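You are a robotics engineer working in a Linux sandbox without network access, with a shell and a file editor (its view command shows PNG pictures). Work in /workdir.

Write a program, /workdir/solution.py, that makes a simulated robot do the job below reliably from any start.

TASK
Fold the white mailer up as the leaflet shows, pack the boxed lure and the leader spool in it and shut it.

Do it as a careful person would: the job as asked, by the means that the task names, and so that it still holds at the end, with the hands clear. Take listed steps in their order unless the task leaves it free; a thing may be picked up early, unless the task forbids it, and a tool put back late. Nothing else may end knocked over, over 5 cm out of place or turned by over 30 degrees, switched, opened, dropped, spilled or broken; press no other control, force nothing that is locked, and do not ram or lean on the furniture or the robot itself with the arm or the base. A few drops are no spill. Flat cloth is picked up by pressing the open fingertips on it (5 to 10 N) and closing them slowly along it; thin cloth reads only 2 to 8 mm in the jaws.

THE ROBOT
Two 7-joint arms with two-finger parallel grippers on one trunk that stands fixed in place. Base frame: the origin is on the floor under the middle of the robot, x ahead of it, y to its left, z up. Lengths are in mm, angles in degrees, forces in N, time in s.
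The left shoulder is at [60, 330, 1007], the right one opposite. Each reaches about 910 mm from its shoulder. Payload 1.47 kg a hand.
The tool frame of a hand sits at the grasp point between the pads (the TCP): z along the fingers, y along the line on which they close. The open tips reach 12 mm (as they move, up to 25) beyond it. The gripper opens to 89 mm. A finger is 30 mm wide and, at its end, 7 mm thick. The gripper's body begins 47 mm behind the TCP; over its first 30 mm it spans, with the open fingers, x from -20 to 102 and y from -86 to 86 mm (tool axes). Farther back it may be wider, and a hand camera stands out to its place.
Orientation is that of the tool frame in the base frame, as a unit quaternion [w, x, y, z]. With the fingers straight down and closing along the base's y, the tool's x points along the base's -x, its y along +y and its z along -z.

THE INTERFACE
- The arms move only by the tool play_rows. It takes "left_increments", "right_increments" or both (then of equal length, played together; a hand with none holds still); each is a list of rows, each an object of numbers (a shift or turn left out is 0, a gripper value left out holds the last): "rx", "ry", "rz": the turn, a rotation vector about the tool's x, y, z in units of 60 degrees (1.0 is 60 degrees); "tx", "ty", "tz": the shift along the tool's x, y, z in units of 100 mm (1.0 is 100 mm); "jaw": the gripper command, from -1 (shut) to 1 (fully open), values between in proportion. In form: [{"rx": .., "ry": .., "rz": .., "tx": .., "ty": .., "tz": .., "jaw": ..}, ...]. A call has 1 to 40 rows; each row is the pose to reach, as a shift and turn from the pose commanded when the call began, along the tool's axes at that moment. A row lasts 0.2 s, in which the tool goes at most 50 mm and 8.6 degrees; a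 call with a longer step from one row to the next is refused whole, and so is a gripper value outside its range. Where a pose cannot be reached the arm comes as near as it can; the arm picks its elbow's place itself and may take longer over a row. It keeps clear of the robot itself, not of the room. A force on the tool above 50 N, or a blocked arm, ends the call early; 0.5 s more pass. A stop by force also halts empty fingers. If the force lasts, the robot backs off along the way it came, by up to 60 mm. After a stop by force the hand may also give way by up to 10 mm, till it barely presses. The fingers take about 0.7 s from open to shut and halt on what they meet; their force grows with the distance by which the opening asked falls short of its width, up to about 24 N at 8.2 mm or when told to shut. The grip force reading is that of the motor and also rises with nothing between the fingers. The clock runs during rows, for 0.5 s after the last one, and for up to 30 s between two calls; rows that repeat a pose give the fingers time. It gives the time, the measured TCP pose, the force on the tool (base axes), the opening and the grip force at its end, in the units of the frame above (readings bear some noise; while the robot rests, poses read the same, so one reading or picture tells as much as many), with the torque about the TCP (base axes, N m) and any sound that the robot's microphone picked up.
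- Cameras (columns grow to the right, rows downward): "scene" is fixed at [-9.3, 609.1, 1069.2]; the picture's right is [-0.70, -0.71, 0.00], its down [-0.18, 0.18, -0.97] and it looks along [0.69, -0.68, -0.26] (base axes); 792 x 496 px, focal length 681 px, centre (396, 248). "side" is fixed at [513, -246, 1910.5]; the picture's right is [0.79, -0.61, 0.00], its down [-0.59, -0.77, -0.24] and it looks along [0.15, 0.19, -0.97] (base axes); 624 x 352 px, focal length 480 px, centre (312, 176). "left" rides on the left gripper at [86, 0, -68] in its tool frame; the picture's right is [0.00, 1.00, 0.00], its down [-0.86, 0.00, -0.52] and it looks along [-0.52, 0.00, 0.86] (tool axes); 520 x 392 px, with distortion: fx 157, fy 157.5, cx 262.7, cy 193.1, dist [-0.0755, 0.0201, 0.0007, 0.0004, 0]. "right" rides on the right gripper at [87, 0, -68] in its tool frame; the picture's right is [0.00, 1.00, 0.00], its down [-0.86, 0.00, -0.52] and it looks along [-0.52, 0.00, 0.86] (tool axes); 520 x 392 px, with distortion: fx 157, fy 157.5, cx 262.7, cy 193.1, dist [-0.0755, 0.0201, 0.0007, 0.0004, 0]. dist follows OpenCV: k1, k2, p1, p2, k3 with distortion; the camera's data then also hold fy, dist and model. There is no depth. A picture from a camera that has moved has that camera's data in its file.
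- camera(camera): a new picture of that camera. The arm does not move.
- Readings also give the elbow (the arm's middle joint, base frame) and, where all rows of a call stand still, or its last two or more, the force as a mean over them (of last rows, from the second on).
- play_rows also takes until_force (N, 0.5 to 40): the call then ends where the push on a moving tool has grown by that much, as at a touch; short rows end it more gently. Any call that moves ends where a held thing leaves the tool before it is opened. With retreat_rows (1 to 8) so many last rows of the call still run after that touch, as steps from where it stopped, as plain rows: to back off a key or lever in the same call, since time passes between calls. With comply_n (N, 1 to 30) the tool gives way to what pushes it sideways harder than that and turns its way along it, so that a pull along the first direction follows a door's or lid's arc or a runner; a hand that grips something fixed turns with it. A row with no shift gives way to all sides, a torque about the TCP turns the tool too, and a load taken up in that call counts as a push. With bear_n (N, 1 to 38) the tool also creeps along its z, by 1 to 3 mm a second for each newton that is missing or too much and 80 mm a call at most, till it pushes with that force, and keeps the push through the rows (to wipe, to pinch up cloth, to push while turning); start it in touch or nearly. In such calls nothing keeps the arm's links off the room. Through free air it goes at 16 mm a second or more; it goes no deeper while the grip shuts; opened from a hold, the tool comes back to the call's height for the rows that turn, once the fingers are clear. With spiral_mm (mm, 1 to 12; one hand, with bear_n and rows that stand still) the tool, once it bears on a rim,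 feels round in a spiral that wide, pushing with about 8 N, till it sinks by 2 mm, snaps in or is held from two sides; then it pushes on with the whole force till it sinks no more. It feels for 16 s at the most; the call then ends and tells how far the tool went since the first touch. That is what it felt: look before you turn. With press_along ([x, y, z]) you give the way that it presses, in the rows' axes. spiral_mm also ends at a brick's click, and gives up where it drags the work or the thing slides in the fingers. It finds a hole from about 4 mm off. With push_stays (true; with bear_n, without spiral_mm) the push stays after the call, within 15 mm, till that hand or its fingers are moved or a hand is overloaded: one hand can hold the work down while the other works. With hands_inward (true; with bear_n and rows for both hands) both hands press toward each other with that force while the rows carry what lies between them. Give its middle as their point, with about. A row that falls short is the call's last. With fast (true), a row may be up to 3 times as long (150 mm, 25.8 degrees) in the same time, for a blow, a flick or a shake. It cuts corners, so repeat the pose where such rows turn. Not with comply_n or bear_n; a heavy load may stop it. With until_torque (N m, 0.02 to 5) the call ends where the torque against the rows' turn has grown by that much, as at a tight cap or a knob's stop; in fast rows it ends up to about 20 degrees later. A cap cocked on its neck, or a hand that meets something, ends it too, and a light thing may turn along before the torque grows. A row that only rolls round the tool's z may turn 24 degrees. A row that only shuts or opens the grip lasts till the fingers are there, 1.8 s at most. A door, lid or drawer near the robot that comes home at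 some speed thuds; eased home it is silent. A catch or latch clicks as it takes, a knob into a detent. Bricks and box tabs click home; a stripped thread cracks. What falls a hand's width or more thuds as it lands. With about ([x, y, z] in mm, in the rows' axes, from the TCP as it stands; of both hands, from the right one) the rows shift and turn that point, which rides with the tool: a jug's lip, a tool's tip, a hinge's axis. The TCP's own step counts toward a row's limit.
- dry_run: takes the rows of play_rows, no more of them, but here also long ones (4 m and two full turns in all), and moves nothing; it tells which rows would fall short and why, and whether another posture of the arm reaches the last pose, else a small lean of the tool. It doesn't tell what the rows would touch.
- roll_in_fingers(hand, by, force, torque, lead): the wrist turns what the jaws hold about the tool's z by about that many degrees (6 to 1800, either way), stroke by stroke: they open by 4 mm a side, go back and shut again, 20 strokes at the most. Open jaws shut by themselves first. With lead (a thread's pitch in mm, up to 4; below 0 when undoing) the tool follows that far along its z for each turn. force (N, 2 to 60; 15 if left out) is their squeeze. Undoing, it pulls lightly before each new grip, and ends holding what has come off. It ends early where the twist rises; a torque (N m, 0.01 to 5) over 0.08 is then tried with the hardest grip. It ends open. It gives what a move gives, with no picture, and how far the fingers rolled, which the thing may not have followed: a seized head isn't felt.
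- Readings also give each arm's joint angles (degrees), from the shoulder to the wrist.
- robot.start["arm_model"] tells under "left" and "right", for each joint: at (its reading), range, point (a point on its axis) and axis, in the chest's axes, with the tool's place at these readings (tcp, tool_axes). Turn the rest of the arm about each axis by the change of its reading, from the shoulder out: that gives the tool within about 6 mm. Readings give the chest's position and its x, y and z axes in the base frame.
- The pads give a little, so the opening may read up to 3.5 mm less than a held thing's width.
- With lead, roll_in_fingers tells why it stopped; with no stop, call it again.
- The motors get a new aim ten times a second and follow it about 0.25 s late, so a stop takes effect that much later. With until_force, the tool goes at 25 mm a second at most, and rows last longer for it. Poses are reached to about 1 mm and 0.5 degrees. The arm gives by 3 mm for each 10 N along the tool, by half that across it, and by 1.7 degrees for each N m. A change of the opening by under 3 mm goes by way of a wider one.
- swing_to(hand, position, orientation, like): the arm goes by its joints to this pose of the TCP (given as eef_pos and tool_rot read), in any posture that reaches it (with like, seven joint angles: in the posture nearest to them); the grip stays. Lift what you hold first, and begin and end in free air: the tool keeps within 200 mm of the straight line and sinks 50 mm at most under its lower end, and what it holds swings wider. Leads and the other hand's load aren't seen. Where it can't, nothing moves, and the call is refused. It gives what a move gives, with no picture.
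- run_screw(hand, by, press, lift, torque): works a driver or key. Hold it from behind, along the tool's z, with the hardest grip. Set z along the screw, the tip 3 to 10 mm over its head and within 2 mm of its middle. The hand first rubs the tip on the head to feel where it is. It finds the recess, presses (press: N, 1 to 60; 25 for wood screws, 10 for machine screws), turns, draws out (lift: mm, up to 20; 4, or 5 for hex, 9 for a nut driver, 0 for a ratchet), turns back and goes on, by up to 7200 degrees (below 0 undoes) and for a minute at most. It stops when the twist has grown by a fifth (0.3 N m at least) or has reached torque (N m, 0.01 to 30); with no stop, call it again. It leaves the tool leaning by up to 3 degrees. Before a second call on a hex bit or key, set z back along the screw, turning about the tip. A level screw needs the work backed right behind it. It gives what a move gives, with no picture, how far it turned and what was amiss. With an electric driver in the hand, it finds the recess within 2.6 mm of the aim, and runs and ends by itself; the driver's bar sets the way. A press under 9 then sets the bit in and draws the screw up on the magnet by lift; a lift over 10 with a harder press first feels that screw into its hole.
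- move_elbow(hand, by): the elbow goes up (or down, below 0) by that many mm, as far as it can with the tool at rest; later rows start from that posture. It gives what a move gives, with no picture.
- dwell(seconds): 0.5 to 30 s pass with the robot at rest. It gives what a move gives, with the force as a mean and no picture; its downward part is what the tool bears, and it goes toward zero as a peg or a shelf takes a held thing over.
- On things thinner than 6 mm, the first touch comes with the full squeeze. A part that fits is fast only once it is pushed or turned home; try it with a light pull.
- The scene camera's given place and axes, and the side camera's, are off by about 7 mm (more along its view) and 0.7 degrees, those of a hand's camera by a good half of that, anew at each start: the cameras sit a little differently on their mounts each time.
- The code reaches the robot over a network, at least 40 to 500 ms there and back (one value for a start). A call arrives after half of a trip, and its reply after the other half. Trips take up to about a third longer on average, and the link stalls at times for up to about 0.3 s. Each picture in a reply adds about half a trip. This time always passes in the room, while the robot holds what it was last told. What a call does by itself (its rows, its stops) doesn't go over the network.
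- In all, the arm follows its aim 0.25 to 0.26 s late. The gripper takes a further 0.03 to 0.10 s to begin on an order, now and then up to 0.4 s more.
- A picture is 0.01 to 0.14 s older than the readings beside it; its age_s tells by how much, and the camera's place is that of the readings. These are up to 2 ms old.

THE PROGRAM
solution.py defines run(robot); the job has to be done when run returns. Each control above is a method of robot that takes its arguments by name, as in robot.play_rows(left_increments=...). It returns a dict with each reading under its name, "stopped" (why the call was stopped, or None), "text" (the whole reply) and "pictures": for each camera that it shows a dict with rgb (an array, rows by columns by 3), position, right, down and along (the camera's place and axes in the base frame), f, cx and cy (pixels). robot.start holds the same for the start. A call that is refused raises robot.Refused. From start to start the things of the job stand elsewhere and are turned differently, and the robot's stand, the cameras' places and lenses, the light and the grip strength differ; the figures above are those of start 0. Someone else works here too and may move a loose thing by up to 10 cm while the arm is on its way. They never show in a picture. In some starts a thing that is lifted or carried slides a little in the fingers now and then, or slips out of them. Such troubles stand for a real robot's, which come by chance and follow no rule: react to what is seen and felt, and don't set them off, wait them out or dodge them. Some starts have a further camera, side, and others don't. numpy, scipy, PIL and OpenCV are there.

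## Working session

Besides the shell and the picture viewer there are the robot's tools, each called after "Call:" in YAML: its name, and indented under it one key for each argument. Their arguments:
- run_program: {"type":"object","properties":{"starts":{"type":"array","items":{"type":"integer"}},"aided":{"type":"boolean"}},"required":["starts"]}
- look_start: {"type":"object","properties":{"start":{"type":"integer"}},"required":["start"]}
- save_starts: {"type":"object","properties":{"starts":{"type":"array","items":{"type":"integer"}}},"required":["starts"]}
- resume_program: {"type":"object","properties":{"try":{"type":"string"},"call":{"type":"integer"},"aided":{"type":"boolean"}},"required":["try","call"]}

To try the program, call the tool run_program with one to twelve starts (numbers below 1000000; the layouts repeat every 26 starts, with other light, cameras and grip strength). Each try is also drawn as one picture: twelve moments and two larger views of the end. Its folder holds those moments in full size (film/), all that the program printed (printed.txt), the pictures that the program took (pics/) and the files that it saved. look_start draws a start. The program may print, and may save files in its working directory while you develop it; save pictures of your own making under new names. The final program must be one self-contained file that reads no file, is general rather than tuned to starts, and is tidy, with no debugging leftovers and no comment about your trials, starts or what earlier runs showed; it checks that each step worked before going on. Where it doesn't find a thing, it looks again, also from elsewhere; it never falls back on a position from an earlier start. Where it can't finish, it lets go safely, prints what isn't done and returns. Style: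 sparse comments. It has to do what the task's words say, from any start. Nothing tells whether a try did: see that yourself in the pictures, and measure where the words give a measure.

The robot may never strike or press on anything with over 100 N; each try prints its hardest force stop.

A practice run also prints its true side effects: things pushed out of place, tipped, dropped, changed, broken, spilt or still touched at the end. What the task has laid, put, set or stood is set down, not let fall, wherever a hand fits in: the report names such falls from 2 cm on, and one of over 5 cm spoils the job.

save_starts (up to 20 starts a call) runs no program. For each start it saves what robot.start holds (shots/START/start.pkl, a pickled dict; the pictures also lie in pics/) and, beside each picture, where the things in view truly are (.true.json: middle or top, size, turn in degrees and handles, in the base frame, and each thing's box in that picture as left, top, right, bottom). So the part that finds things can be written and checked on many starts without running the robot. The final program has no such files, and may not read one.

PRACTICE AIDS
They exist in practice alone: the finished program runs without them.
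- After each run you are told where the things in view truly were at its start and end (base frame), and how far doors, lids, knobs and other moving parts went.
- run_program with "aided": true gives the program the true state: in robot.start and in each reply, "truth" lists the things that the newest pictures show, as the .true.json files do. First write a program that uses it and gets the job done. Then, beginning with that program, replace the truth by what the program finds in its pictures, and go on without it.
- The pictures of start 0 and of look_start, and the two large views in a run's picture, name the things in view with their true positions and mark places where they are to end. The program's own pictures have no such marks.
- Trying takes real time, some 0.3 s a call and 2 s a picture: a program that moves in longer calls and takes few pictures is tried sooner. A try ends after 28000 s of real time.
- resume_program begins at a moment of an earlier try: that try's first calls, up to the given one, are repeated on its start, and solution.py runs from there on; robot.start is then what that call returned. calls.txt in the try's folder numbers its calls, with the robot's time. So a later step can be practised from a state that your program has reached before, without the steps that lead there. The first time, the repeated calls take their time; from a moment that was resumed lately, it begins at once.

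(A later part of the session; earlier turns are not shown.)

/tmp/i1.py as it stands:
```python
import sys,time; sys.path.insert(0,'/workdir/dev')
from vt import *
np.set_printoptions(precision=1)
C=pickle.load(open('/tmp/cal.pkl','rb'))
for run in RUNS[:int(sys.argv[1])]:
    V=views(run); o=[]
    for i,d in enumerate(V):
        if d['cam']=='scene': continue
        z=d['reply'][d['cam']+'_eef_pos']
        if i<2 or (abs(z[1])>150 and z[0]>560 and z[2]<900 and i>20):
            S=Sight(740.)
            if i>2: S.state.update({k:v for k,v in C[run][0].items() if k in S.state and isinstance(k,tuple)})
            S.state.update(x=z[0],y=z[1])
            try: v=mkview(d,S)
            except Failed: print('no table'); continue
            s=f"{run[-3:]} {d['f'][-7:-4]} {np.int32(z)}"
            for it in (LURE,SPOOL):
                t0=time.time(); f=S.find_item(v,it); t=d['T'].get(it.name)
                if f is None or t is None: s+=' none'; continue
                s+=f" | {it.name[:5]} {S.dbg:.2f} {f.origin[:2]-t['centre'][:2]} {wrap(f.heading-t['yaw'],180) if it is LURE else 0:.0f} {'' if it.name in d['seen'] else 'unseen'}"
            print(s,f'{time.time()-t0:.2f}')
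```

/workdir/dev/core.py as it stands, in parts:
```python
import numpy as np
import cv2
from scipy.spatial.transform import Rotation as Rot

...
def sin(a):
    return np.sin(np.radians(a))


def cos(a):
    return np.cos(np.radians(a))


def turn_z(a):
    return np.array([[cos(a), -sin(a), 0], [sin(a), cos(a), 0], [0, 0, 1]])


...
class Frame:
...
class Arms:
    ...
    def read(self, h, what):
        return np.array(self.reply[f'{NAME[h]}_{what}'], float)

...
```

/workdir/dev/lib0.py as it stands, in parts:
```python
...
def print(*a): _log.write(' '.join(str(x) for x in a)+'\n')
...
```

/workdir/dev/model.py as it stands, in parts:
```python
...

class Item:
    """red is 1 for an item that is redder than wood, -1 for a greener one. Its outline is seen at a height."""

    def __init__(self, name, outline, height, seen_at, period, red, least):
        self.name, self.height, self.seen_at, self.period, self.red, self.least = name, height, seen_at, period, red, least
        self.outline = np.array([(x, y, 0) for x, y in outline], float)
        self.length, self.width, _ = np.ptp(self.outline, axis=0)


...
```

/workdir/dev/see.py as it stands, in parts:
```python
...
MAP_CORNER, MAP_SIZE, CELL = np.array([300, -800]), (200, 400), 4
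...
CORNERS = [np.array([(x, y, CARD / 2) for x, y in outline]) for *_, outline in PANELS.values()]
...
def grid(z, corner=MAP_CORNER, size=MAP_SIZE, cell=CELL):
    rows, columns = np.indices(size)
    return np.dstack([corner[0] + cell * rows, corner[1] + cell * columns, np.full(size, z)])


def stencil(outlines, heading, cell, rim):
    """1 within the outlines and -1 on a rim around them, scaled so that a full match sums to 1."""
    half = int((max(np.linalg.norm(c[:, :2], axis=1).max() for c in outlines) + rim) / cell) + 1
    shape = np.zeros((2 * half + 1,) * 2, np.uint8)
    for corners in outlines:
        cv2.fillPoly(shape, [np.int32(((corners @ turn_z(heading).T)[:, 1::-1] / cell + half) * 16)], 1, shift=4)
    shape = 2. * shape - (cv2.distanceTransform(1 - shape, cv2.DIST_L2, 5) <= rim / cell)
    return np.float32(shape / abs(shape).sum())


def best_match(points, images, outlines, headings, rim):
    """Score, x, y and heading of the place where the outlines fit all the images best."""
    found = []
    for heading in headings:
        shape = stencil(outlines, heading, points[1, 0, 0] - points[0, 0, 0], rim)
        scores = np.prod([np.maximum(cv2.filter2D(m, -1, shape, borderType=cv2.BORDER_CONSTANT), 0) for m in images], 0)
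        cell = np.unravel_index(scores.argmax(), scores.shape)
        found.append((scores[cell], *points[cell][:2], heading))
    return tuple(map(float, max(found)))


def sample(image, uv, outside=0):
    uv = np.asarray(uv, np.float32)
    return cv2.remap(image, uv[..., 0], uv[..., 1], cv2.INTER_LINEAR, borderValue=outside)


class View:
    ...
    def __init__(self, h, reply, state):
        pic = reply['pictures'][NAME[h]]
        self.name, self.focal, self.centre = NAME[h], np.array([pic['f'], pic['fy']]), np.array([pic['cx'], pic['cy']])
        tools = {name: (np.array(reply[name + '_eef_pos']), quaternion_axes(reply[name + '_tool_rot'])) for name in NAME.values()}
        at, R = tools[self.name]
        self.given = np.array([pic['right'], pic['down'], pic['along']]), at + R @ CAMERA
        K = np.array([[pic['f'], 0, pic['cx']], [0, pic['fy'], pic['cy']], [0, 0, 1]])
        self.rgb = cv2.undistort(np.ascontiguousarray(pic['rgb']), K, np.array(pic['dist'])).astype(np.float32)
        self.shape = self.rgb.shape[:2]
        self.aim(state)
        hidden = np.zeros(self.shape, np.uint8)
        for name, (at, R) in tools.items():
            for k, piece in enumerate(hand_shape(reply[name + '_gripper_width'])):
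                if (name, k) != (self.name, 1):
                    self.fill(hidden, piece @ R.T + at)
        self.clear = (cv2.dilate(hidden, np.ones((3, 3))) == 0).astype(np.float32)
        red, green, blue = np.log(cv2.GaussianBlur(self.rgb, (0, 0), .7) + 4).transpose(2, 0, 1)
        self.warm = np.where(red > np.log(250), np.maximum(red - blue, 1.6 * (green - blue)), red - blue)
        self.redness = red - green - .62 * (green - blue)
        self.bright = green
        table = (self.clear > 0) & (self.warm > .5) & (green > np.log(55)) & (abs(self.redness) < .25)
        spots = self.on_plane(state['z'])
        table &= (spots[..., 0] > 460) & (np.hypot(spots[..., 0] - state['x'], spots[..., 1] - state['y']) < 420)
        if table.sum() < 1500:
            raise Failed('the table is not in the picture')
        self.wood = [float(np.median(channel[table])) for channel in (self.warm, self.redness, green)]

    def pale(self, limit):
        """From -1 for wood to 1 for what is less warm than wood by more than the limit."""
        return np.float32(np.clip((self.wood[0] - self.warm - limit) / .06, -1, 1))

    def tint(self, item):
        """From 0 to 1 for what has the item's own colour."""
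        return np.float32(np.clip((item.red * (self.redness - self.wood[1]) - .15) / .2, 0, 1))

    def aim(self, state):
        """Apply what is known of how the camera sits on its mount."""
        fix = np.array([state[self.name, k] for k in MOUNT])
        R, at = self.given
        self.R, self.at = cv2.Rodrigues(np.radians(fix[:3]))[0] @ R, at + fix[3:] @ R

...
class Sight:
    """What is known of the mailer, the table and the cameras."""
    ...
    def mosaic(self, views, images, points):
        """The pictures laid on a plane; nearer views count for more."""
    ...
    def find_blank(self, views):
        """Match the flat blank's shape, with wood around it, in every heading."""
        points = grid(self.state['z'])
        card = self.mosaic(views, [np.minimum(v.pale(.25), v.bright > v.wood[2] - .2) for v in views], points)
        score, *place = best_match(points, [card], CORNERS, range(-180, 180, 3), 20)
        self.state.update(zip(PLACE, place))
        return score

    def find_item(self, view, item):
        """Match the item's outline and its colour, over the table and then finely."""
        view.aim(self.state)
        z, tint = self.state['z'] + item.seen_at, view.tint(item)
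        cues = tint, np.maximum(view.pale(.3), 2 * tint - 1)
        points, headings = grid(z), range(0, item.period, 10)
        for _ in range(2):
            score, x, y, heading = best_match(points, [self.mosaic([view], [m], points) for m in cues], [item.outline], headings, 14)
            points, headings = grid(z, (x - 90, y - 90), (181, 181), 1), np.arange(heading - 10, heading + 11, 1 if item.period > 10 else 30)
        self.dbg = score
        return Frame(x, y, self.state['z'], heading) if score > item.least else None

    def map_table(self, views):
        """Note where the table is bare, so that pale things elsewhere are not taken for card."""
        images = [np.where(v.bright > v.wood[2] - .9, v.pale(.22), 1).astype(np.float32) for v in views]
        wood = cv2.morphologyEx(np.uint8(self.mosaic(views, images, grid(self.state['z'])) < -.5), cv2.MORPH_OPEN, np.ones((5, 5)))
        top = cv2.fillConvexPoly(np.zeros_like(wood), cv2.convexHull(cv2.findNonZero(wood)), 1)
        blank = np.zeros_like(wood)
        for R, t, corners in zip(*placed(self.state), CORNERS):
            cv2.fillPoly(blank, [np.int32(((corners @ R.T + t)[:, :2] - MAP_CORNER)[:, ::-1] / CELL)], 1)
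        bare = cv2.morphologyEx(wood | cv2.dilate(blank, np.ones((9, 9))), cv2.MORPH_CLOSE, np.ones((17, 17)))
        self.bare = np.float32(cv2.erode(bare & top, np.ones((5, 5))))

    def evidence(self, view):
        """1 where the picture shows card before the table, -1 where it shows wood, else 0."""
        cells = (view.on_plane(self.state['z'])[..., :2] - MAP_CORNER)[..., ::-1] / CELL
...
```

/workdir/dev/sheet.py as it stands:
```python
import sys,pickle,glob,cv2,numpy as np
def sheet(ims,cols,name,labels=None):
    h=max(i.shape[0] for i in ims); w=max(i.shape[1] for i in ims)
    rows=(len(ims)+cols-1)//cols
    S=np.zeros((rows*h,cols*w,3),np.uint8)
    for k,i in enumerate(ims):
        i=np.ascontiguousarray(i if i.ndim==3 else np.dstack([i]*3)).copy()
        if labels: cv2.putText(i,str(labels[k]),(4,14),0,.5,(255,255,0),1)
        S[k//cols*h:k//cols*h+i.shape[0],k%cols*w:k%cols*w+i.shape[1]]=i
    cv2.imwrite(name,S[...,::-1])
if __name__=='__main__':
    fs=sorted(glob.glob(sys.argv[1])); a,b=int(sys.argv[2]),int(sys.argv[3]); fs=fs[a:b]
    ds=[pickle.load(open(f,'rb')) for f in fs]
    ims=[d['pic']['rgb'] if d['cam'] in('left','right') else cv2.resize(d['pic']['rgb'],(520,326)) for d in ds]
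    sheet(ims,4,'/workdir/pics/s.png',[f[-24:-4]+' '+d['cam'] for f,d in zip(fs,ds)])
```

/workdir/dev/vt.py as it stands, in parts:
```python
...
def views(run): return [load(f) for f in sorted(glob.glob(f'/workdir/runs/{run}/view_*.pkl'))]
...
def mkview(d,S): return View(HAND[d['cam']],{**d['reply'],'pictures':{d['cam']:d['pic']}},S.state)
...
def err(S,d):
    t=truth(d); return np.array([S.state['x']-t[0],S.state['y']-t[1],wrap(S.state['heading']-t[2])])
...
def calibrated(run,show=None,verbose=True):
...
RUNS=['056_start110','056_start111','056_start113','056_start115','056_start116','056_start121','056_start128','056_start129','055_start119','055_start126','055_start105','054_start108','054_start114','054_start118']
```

View /workdir/pics/s.png

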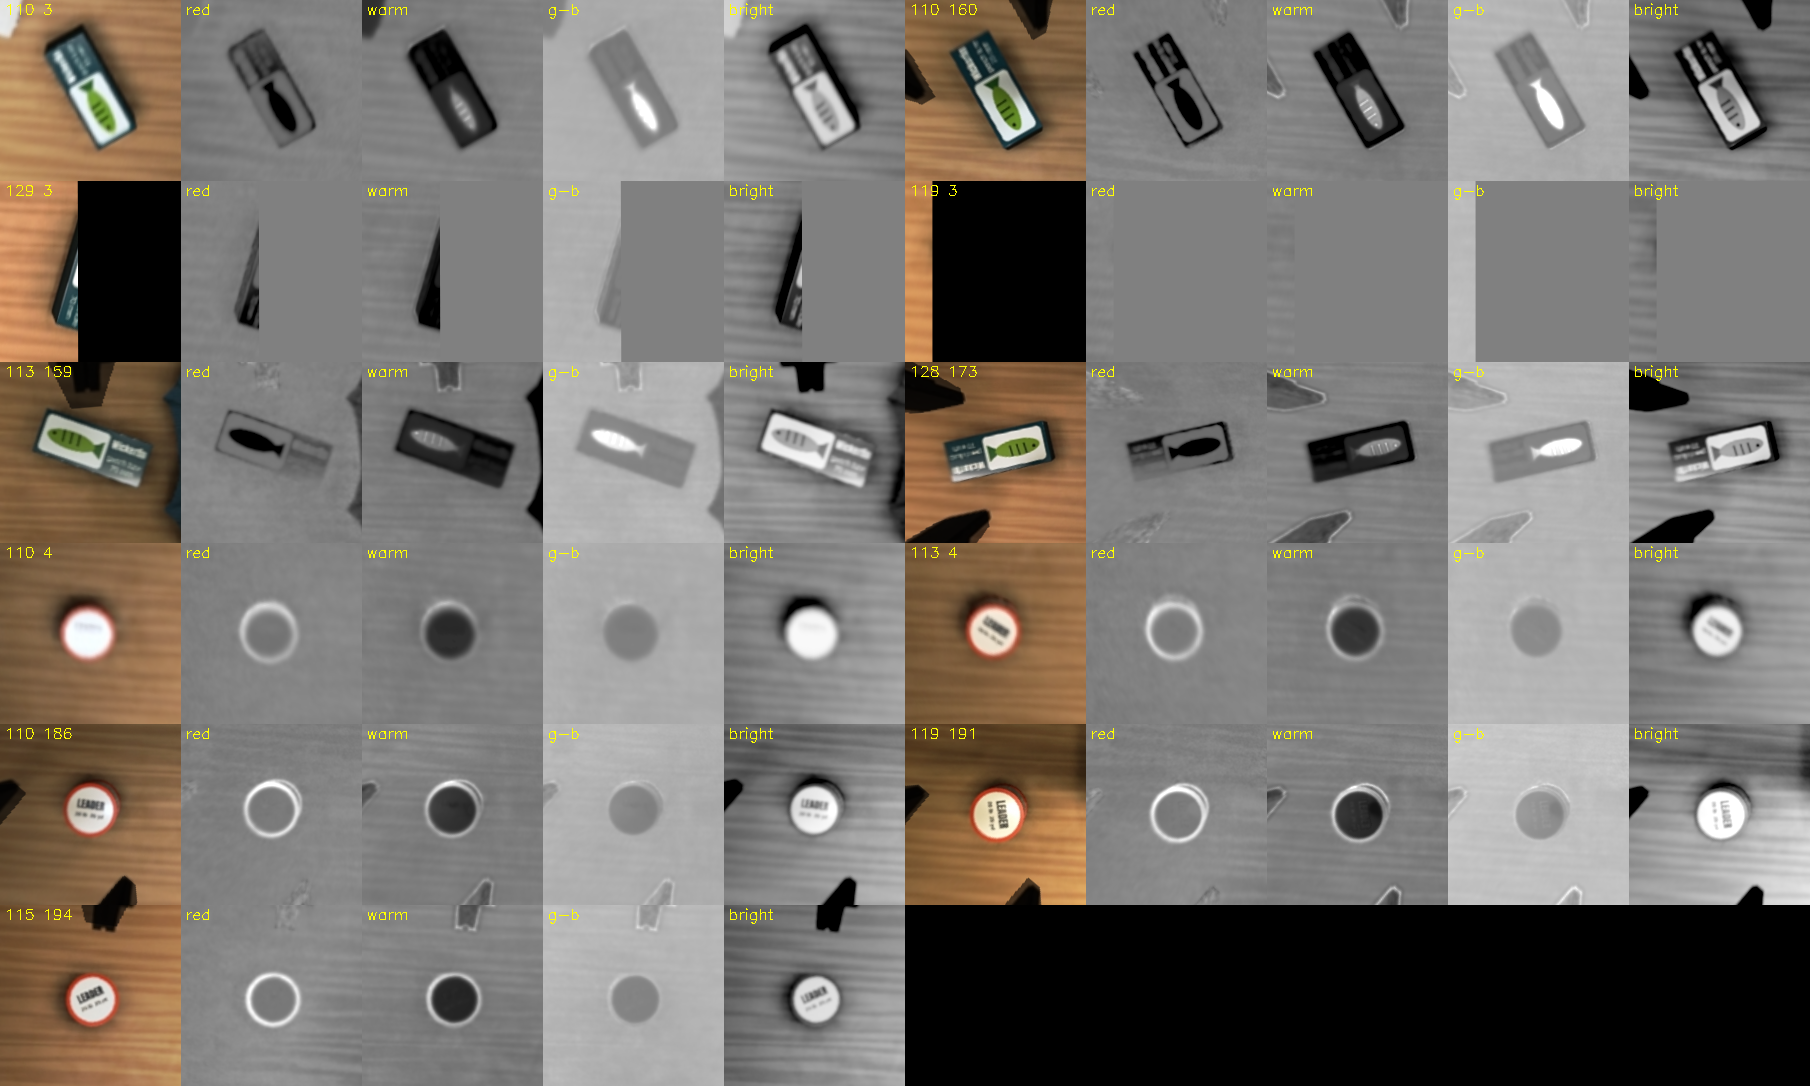

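```bash
cd /workdir/dev; python3 - <<'E'
s=open('see.py').read()
a=s.index('def stencil'); b=s.index('def sample')
s=s[:a]+'''def stencil(outlines, heading, cell, rim):
    """Weights that give the mean within the outlines less the mean on a rim around them."""
    half = int((max(np.linalg.norm(c, axis=1).max() for c in outlines) + rim) / cell) + 1
    shape = np.zeros((2 * half + 1,) * 2, np.uint8)
    for corners in outlines:
        cv2.fillPoly(shape, [np.int32(((corners @ turn_z(heading).T)[:, 1::-1] / cell + half) * 16)], 1, shift=4)
    around = (cv2.distanceTransform(1 - shape, cv2.DIST_L2, 5) <= rim / cell) & (shape == 0)
    return np.float32(shape / shape.sum() - around / around.sum())


def best_match(points, marks, headings, rim):
    """Score, x, y and heading of the place where each mark's outlines best fit its image."""
    found, cell = [], points[1, 0, 0] - points[0, 0, 0]
    for heading in headings:
        scores = np.prod([cv2.filter2D(image, -1, stencil(outlines, heading, cell, rim), borderType=cv2.BORDER_CONSTANT).clip(0)
                          for image, outlines in marks], 0)
        best = np.unravel_index(scores.argmax(), scores.shape)
        found.append((scores[best], *points[best][:2], heading))
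    return tuple(map(float, max(found)))


'''+s[b:]
s=s.replace("best_match(points, [card], CORNERS, range(-180, 180, 3), 20)","best_match(points, [(card / 2, CORNERS)], range(-180, 180, 3), 20)")
a=s.index('    def find_item'); b=s.index('    def map_table')
s=s[:a]+'''    def find_item(self, view, item, body=True):
        """Match the item's coloured mark and its body, over the table and then finely."""
        view.aim(self.state)
        mark = view.tint(item)
        cues = [(mark, item.mark), (np.maximum(view.pale(.3), mark if item is LURE else 0), item.body)][:1 + body]
        z = self.state['z'] + item.height - 4 * (item is LURE)
        points, headings = grid(z), range(0, 360, 10)
        for _ in range(2):
            marks = [(self.mosaic([view], [image], points), [outline]) for image, outline in cues]
            score, x, y, heading = best_match(points, marks, headings if item is LURE else [0], 12)
            points, headings = grid(z, (x - 90, y - 90), (181, 181), 1), heading + np.arange(-10, 11)
        self.dbg = score
        return Frame(x, y, self.state['z'], heading) if score > .0 else None

'''+s[b:]
a=s.index('    def tint'); b=s.index('    def aim')
s=s[:a]+'''    def tint(self, item):
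        """From 0 to 1 for the colour of the spool's red rim or of the green fish on the lure's box."""
        red = self.redness - self.wood[1]
        fish = np.minimum(-red, self.warm - self.wood[0] - self.redness + self.wood[1] + .2)
        return np.float32(np.clip((fish if item is LURE else red + .05) / .25 - .6, 0, 1))

'''+s[b:]
open('see.py','w').write(s)
m=open('model.py').read()
m=m[:m.index('\n\nclass Item')]+'''

def oval(a, b, x=0):
    return np.array([(x + a * cos(t), b * sin(t), 0) for t in range(0, 361, 15)])


Item = namedtuple('Item', 'name width height body mark')
LURE = Item('boxed lure', 45, 18, np.array([(-55, -22.5, 0), (55, -22.5, 0), (55, 22.5, 0), (-55, 22.5, 0)]), oval(25, 9, 22))
SPOOL = Item('leader spool', 54, 17, oval(23, 23), np.vstack([oval(27, 27), oval(23, 23)[::-1]]))
'''
open('model.py','w').write(m)
c=open('core.py').read()
c=c.replace("import numpy as np\nimport cv2\n","from collections import namedtuple\n\nimport cv2\nimport numpy as np\n")
open('core.py','w').write(c)
E
python3 /tmp/i1.py 14 | cut -c1-130
```

```text
110 003 [ 499  230 1012] | boxed 0.69 [2. 0.] -2  | leade 0.02 [-7.  4.] 0  0.10
110 004 [ 500 -230 1012] | boxed 0.00 [-412. -760.] -29  | leade 0.39 [-1. -3.] 0  0.09
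110 137 [573 201 897] none | leade 0.04 [-233.  328.] 0  0.09
110 160 [741 326 824] | boxed 0.80 [-2. -1.] 1  | leade 0.01 [-210.  498.] 0  0.10
110 186 [ 647 -309  820] none | leade 0.71 [0. 1.] 0  0.09
111 003 [ 499  229 1012] | boxed 0.61 [-8.  0.] 1  | leade 0.00 [-523.  503.] 0  0.09
111 004 [ 499 -230 1012] | boxed 0.15 [ -4. -24.] -2  | leade 0.38 [-11.  -9.] 0  0.09
113 003 [ 500  231 1012] | boxed 0.46 [8. 0.] -1  | leade 0.03 [  2. -13.] 0  0.09
113 004 [ 500 -229 1012] none | leade 0.63 [-2. -2.] 0  0.09
113 135 [579 202 897] | boxed 0.00 [-512. -538.] -17  | leade 0.05 [-287.  328.] 0  0.09
113 159 [769 388 876] | boxed 0.71 [1. 2.] -1  none 0.09
113 166 [665 381 893] | boxed 0.73 [0. 1.] 0  none 0.14
113 169 [678 382 824] | boxed 0.79 [ 0. -2.] 0  | leade 0.02 [-308.  594.] 0  0.09
113 194 [ 711 -311  820] none | leade 0.72 [1. 0.] 0  0.10
115 003 [ 500  230 1012] | boxed 0.57 [5. 3.] -1  | leade 0.02 [-12.  12.] 0  0.09
115 004 [ 500 -231 1012] | boxed 0.00 [  51. -265.] 50  | leade 0.19 [-1. -2.] 0  0.09
115 135 [580 203 897] | boxed 0.00 [ -83. -180.] 69  | leade 0.06 [-330.  429.] 0  0.09
115 159 [747 194 877] | boxed 0.75 [2. 1.] 0  | leade 0.00 [ 88. 624.] 0  0.09
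115 166 [659 211 893] | boxed 0.62 [2. 1.] 0  | leade 0.05 [-328.  395.] 0  0.09
115 169 [673 208 824] | boxed 0.80 [0. 0.] 0  | leade 0.03 [-313.  547.] 0  0.09
115 194 [ 710 -423  876] | boxed 0.01 [-35.  39.] 49  | leade 0.78 [0. 0.] 0  0.09
115 201 [ 680 -418  889] | boxed 0.02 [-12.  21.] 51  | leade 0.74 [1. 0.] 0  0.09
115 206 [ 671 -419  820] | boxed 0.00 [ 192. -228.] -50  | leade 0.75 [0. 1.] 0  0.09
116 003 [ 499  231 1012] | boxed 0.57 [ 0. -3.] 1  | leade 0.00 [-380.  418.] 0  0.09
116 004 [ 500 -229 1012] | boxed 0.31 [ 4. 19.] 4  | leade 0.41 [-1.  2.] 0  0.09
116 137 [569 202 898] none | leade 0.02 [-379.  208.] 0  0.09
116 162 [728 359 875] | boxed 0.75 [0. 1.] 1  none 0.10
116 169 [682 358 891] | boxed 0.71 [0. 0.] -1  | leade 0.00 [-357.  518.] 0  0.09
116 172 [684 357 824] | boxed 0.77 [ 0. -1.] 0  | leade 0.01 [-501.  476.] 0  0.12
116 198 [ 740 -189  875] none | leade 0.71 [0. 0.] 0  0.10
116 205 [ 661 -206  889] | boxed 0.00 [216. 133.] -13  | leade 0.45 [2. 0.] 0  0.10
116 210 [ 655 -205  821] none | leade 0.62 [0. 1.] 0  0.09
116 214 [ 615 -292  821] none | leade 0.71 [0. 0.] 0  0.10
121 003 [ 500  230 1012] | boxed 0.55 [-1.  0.] 0  | leade 0.04 [-4.  2.] 0  0.10
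121 004 [ 500 -229 1012] none | leade 0.48 [0. 0.] 0  0.10
121 131 [585 200 897] none | leade 0.03 [-324.  353.] 0  0.09
121 155 [739 217 876] | boxed 0.74 [ 0. -1.] 0  | leade 0.00 [ 84. 539.] 0  0.09
121 162 [667 228 891] | boxed 0.56 [ 0. -2.] -1  | leade 0.03 [-299.  352.] 0  0.09
121 165 [670 229 824] | boxed 0.81 [ 0. -3.] -1  | leade 0.03 [-314.  494.] 0  0.13
121 191 [ 684 -344  818] none | leade 0.71 [1. 0.] 0  0.10
128 003 [ 499  229 1012] | boxed 0.55 [-11.  -3.] -1  | leade 0.06 [-9. 26.] 0  0.12
128 004 [ 500 -229 1012] none | leade 0.38 [-3. -6.] 0  0.10
128 137 [577 205 897] none | leade 0.05 [-307.  689.] 0  0.09
128 161 [793 329 879] | boxed 0.55 [0. 0.] 2  none 0.09
128 168 [659 327 892] | boxed 0.66 [ 0. -1.] 1  none 0.13
128 173 [687 334 823] | boxed 0.80 [ 1. -3.] 1  | leade 0.05 [-232.  537.] 0  0.09
128 199 [ 661 -278  822] none | leade 0.71 [0. 1.] 0  0.09
129 003 [ 500  230 1012] | boxed 0.00 [ 13. -19.] -2  | leade 0.04 [-1.  7.] 0  0.09
129 004 [ 500 -229 1012] | boxed 0.00 [ 15. -11.] 34  | leade 0.46 [0. 2.] 0  0.09
129 136 [564 207 897] | boxed 0.00 [ -61. -338.] -54  | leade 0.02 [-261.  287.] 0  0.09
129 160 [688 445 824] | boxed 0.80 [-2.  0.] 0  | leade 0.02 [-238.  729.] 0  0.10
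129 186 [ 667 -255  821] none | leade 0.74 [0. 0.] 0  0.09
119 003 [ 500  229 1012] none | leade 0.00 [-384.  353.] 0  0.10
119 004 [ 499 -231 1013] | boxed 0.02 [-15. -42.] 2  | leade 0.46 [-2. -6.] 0  0.09
119 137 [573 200 894] | boxed 0.00 [ -32. -323.] -51  | leade 0.02 [-380.  555.] 0  0.09
119 160 [674 494 824] | boxed 0.78 [ 0. -2.] 1  | leade 0.02 [-294.  796.] 0  0.09
119 179 [ 701 -196  874] | boxed 0.00 [173.  15.] -4  | leade 0.79 [ 1. -1.] 0  0.09
119 186 [ 675 -203  889] | boxed 0.00 [166.  42.] 2  | leade 0.77 [1. 0.] 0  0.10
119 191 [ 664 -204  821] none | leade 0.69 [2. 1.] 0  0.10
126 003 [ 500  230 1012] | boxed 0.67 [ 8. -2.] -1  | leade 0.02 [ 0. -2.] 0  0.10
126 004 [ 499 -229 1012] none | leade 0.36 [2. 3.] 0  0.13
126 132 [575 196 895] | boxed 0.00 [-478. -395.] -87  | leade 0.01 [-303.  252.] 0  0.12
126 158 [735 313 875] | boxed 0.75 [ 1. -1.] -1  | leade 0.00 [151. 806.] 0  0.13
126 165 [680 315 892] | boxed 0.54 [ 6. -1.] -1  none 0.10
126 168 [686 316 824] | boxed 0.81 [-2. -1.] -1  | leade 0.00 [-316.  125.] 0  0.10
126 187 [ 721 -221  821] none | leade 0.68 [0. 0.] 0  0.11
105 003 [ 500  229 1012] | boxed 0.04 [2. 0.] -1  | leade 0.01 [ 4. 13.] 0  0.10
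105 004 [ 499 -230 1012] | boxed 0.01 [ 228. -300.] 23  | leade 0.64 [-2.  1.] 0  0.10
105 136 [579 195 896] | boxed 0.64 [-1.  0.] 2  | leade 0.03 [-152.  346.] 0  0.10
105 160 [620 327 822] | boxed 0.79 [-3. -2.] -1  | leade 0.01 [-138.  549.] 0  0.10
105 179 [ 571 -345  820] | boxed 0.00 [ 140. -172.] 82  | leade 0.65 [0. 1.] 0  0.10
105 183 [ 582 -418  821] none | leade 0.72 [0. 0.] 0  0.09
108 003 [ 500  230 1012] | boxed 0.00 [  44. -341.] 70  | leade 0.08 [-10.   7.] 0  0.09
108 004 [ 499 -229 1012] none | leade 0.27 [ 4. -2.] 0  0.11
114 003 [ 499  230 1012] | boxed 0.00 [  23. -329.] 27  | leade 0.00 [-384.  309.] 0  0.10
114 004 [ 500 -229 1012] none | leade 0.45 [-2. -8.] 0  0.09
118 003 [ 499  230 1012] | boxed 0.55 [-6. -3.] 0  | leade 0.01 [-14.  29.] 0  0.09
118 004 [ 499 -231 1012] none | leade 0.55 [ 1. -1.] 0  0.09
```

```bash
cd /workdir/dev; python3 - <<'E'
s=open('see.py').read()
s=s.replace("z = self.state['z'] + item.height - 4 * (item is LURE)","z = self.state['z'] + item.height")
s=s.replace("if score > .0 else None","if score > .15 else None")
s=s.replace("""        table &= (spots[..., 0] > 460) & (np.hypot(spots[..., 0] - state['x'], spots[..., 1] - state['y']) < 420)
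""","""        table &= (spots[..., 0] > 460) & (np.linalg.norm((spots - self.at)[..., :2], axis=2) < 480)
""")
s=s.replace("""        self.bare = np.float32(cv2.erode(bare & top, np.ones((5, 5))))
""","""        self.bare = np.float32(cv2.erode(bare & top, np.ones((5, 5))))
        self.edge = MAP_CORNER[0] + CELL * top[:, (55 - MAP_CORNER[1]) // CELL].argmax()
        self.dbg = wood, top
""")
open('see.py','w').write(s)
E
cat > /tmp/e1.py <<'E'
import sys,time; sys.path.insert(0,'/workdir/dev')
from vt import *
ims=[]
for run in RUNS:
    V=views(run); S=Sight(740.); vs=[mkview(d,S) for d in V[:2]]; t=time.time(); sc=S.find_blank(vs); t=time.time()-t; e=err(S,V[1]); S.map_table(vs); e0=S.edge; ims.append(np.uint8(S.dbg[0]*160+S.dbg[1]*90))
    S,V,cal=calibrated(run,verbose=False); vs=[mkview(d,S) for d in cal]; S.map_table(vs); ims.append(np.uint8(S.dbg[0]*160+S.dbg[1]*90))
    print(run,f'{sc:.2f} {t:.1f}s',e,e0,S.edge,err(S,cal[-1]))
sheet(ims,4,'/workdir/pics/s.png')
E
python3 /tmp/e1.py; python3 /tmp/i1.py 6 | grep ' 82[0-9]\]' | cut -c1-120
```

```text
056_start110 0.84 3.2s [ 4.35 -3.53 -0.56] 428 428 [-0.47  0.32  0.05]
056_start111 0.82 2.9s [-5.69 -0.23  0.01] 428 432 [-0.38 -0.41  0.06]
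056_start113 0.80 2.7s [ 0.56 -5.38  0.96] 424 428 [-0.24 -0.01 -0.01]
056_start115 0.81 2.7s [ 3.44 -3.82  0.6 ] 420 428 [0.36 0.47 0.03]
056_start116 0.88 2.7s [-2.23 -1.05 -0.89] 428 432 [ 0.02 -0.19 -0.04]
056_start121 0.86 2.6s [ 0.59 -2.87  0.33] 424 432 [-0.28  0.15  0.01]
056_start128 0.84 2.6s [-2.92 -0.01 -0.9 ] 428 432 [-0.05 -0.22  0.01]
056_start129 0.87 2.9s [5.33 1.83 1.01] 432 432 [-0.13  0.1  -0.09]
055_start119 0.81 2.6s [ 0.25 -0.85 -0.2 ] 432 432 [ 0.15  0.19 -0.02]
055_start126 0.86 2.5s [ 5.35  4.25 -1.29] 428 428 [ 0.12 -0.29  0.12]
055_start105 0.85 2.5s [ 4.43  3.36 -0.11] 428 428 [ 0.03 -0.35  0.03]
054_start108 0.82 2.9s [-2.67  1.93  0.12] 424 428 [-0.03  0.04  0.02]
054_start114 0.77 2.7s [ 3.28 -4.13 -0.06] 432 432 [-0.07 -0.11 -0.01]
054_start118 0.85 2.6s [-1.28  1.18 -0.69] 384 428 [-0.24 -0.03  0.12]
110 160 [741 326 824] | boxed 0.77 [-1.  0.] -1  none 0.10
110 186 [ 647 -309  820] none | leade 0.71 [0. 1.] 0  0.10
113 169 [678 382 824] | boxed 0.80 [1. 1.] 0  none 0.12
113 194 [ 711 -311  820] none | leade 0.72 [1. 0.] 0  0.10
115 169 [673 208 824] | boxed 0.80 [3. 1.] 0  none 0.12
115 206 [ 671 -419  820] none | leade 0.75 [0. 1.] 0  0.10
116 172 [684 357 824] | boxed 0.76 [1. 1.] -1  none 0.13
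116 210 [ 655 -205  821] none | leade 0.62 [0. 1.] 0  0.10
116 214 [ 615 -292  821] none | leade 0.71 [0. 0.] 0  0.13
121 165 [670 229 824] | boxed 0.78 [0. 0.] -1  none 0.09
```

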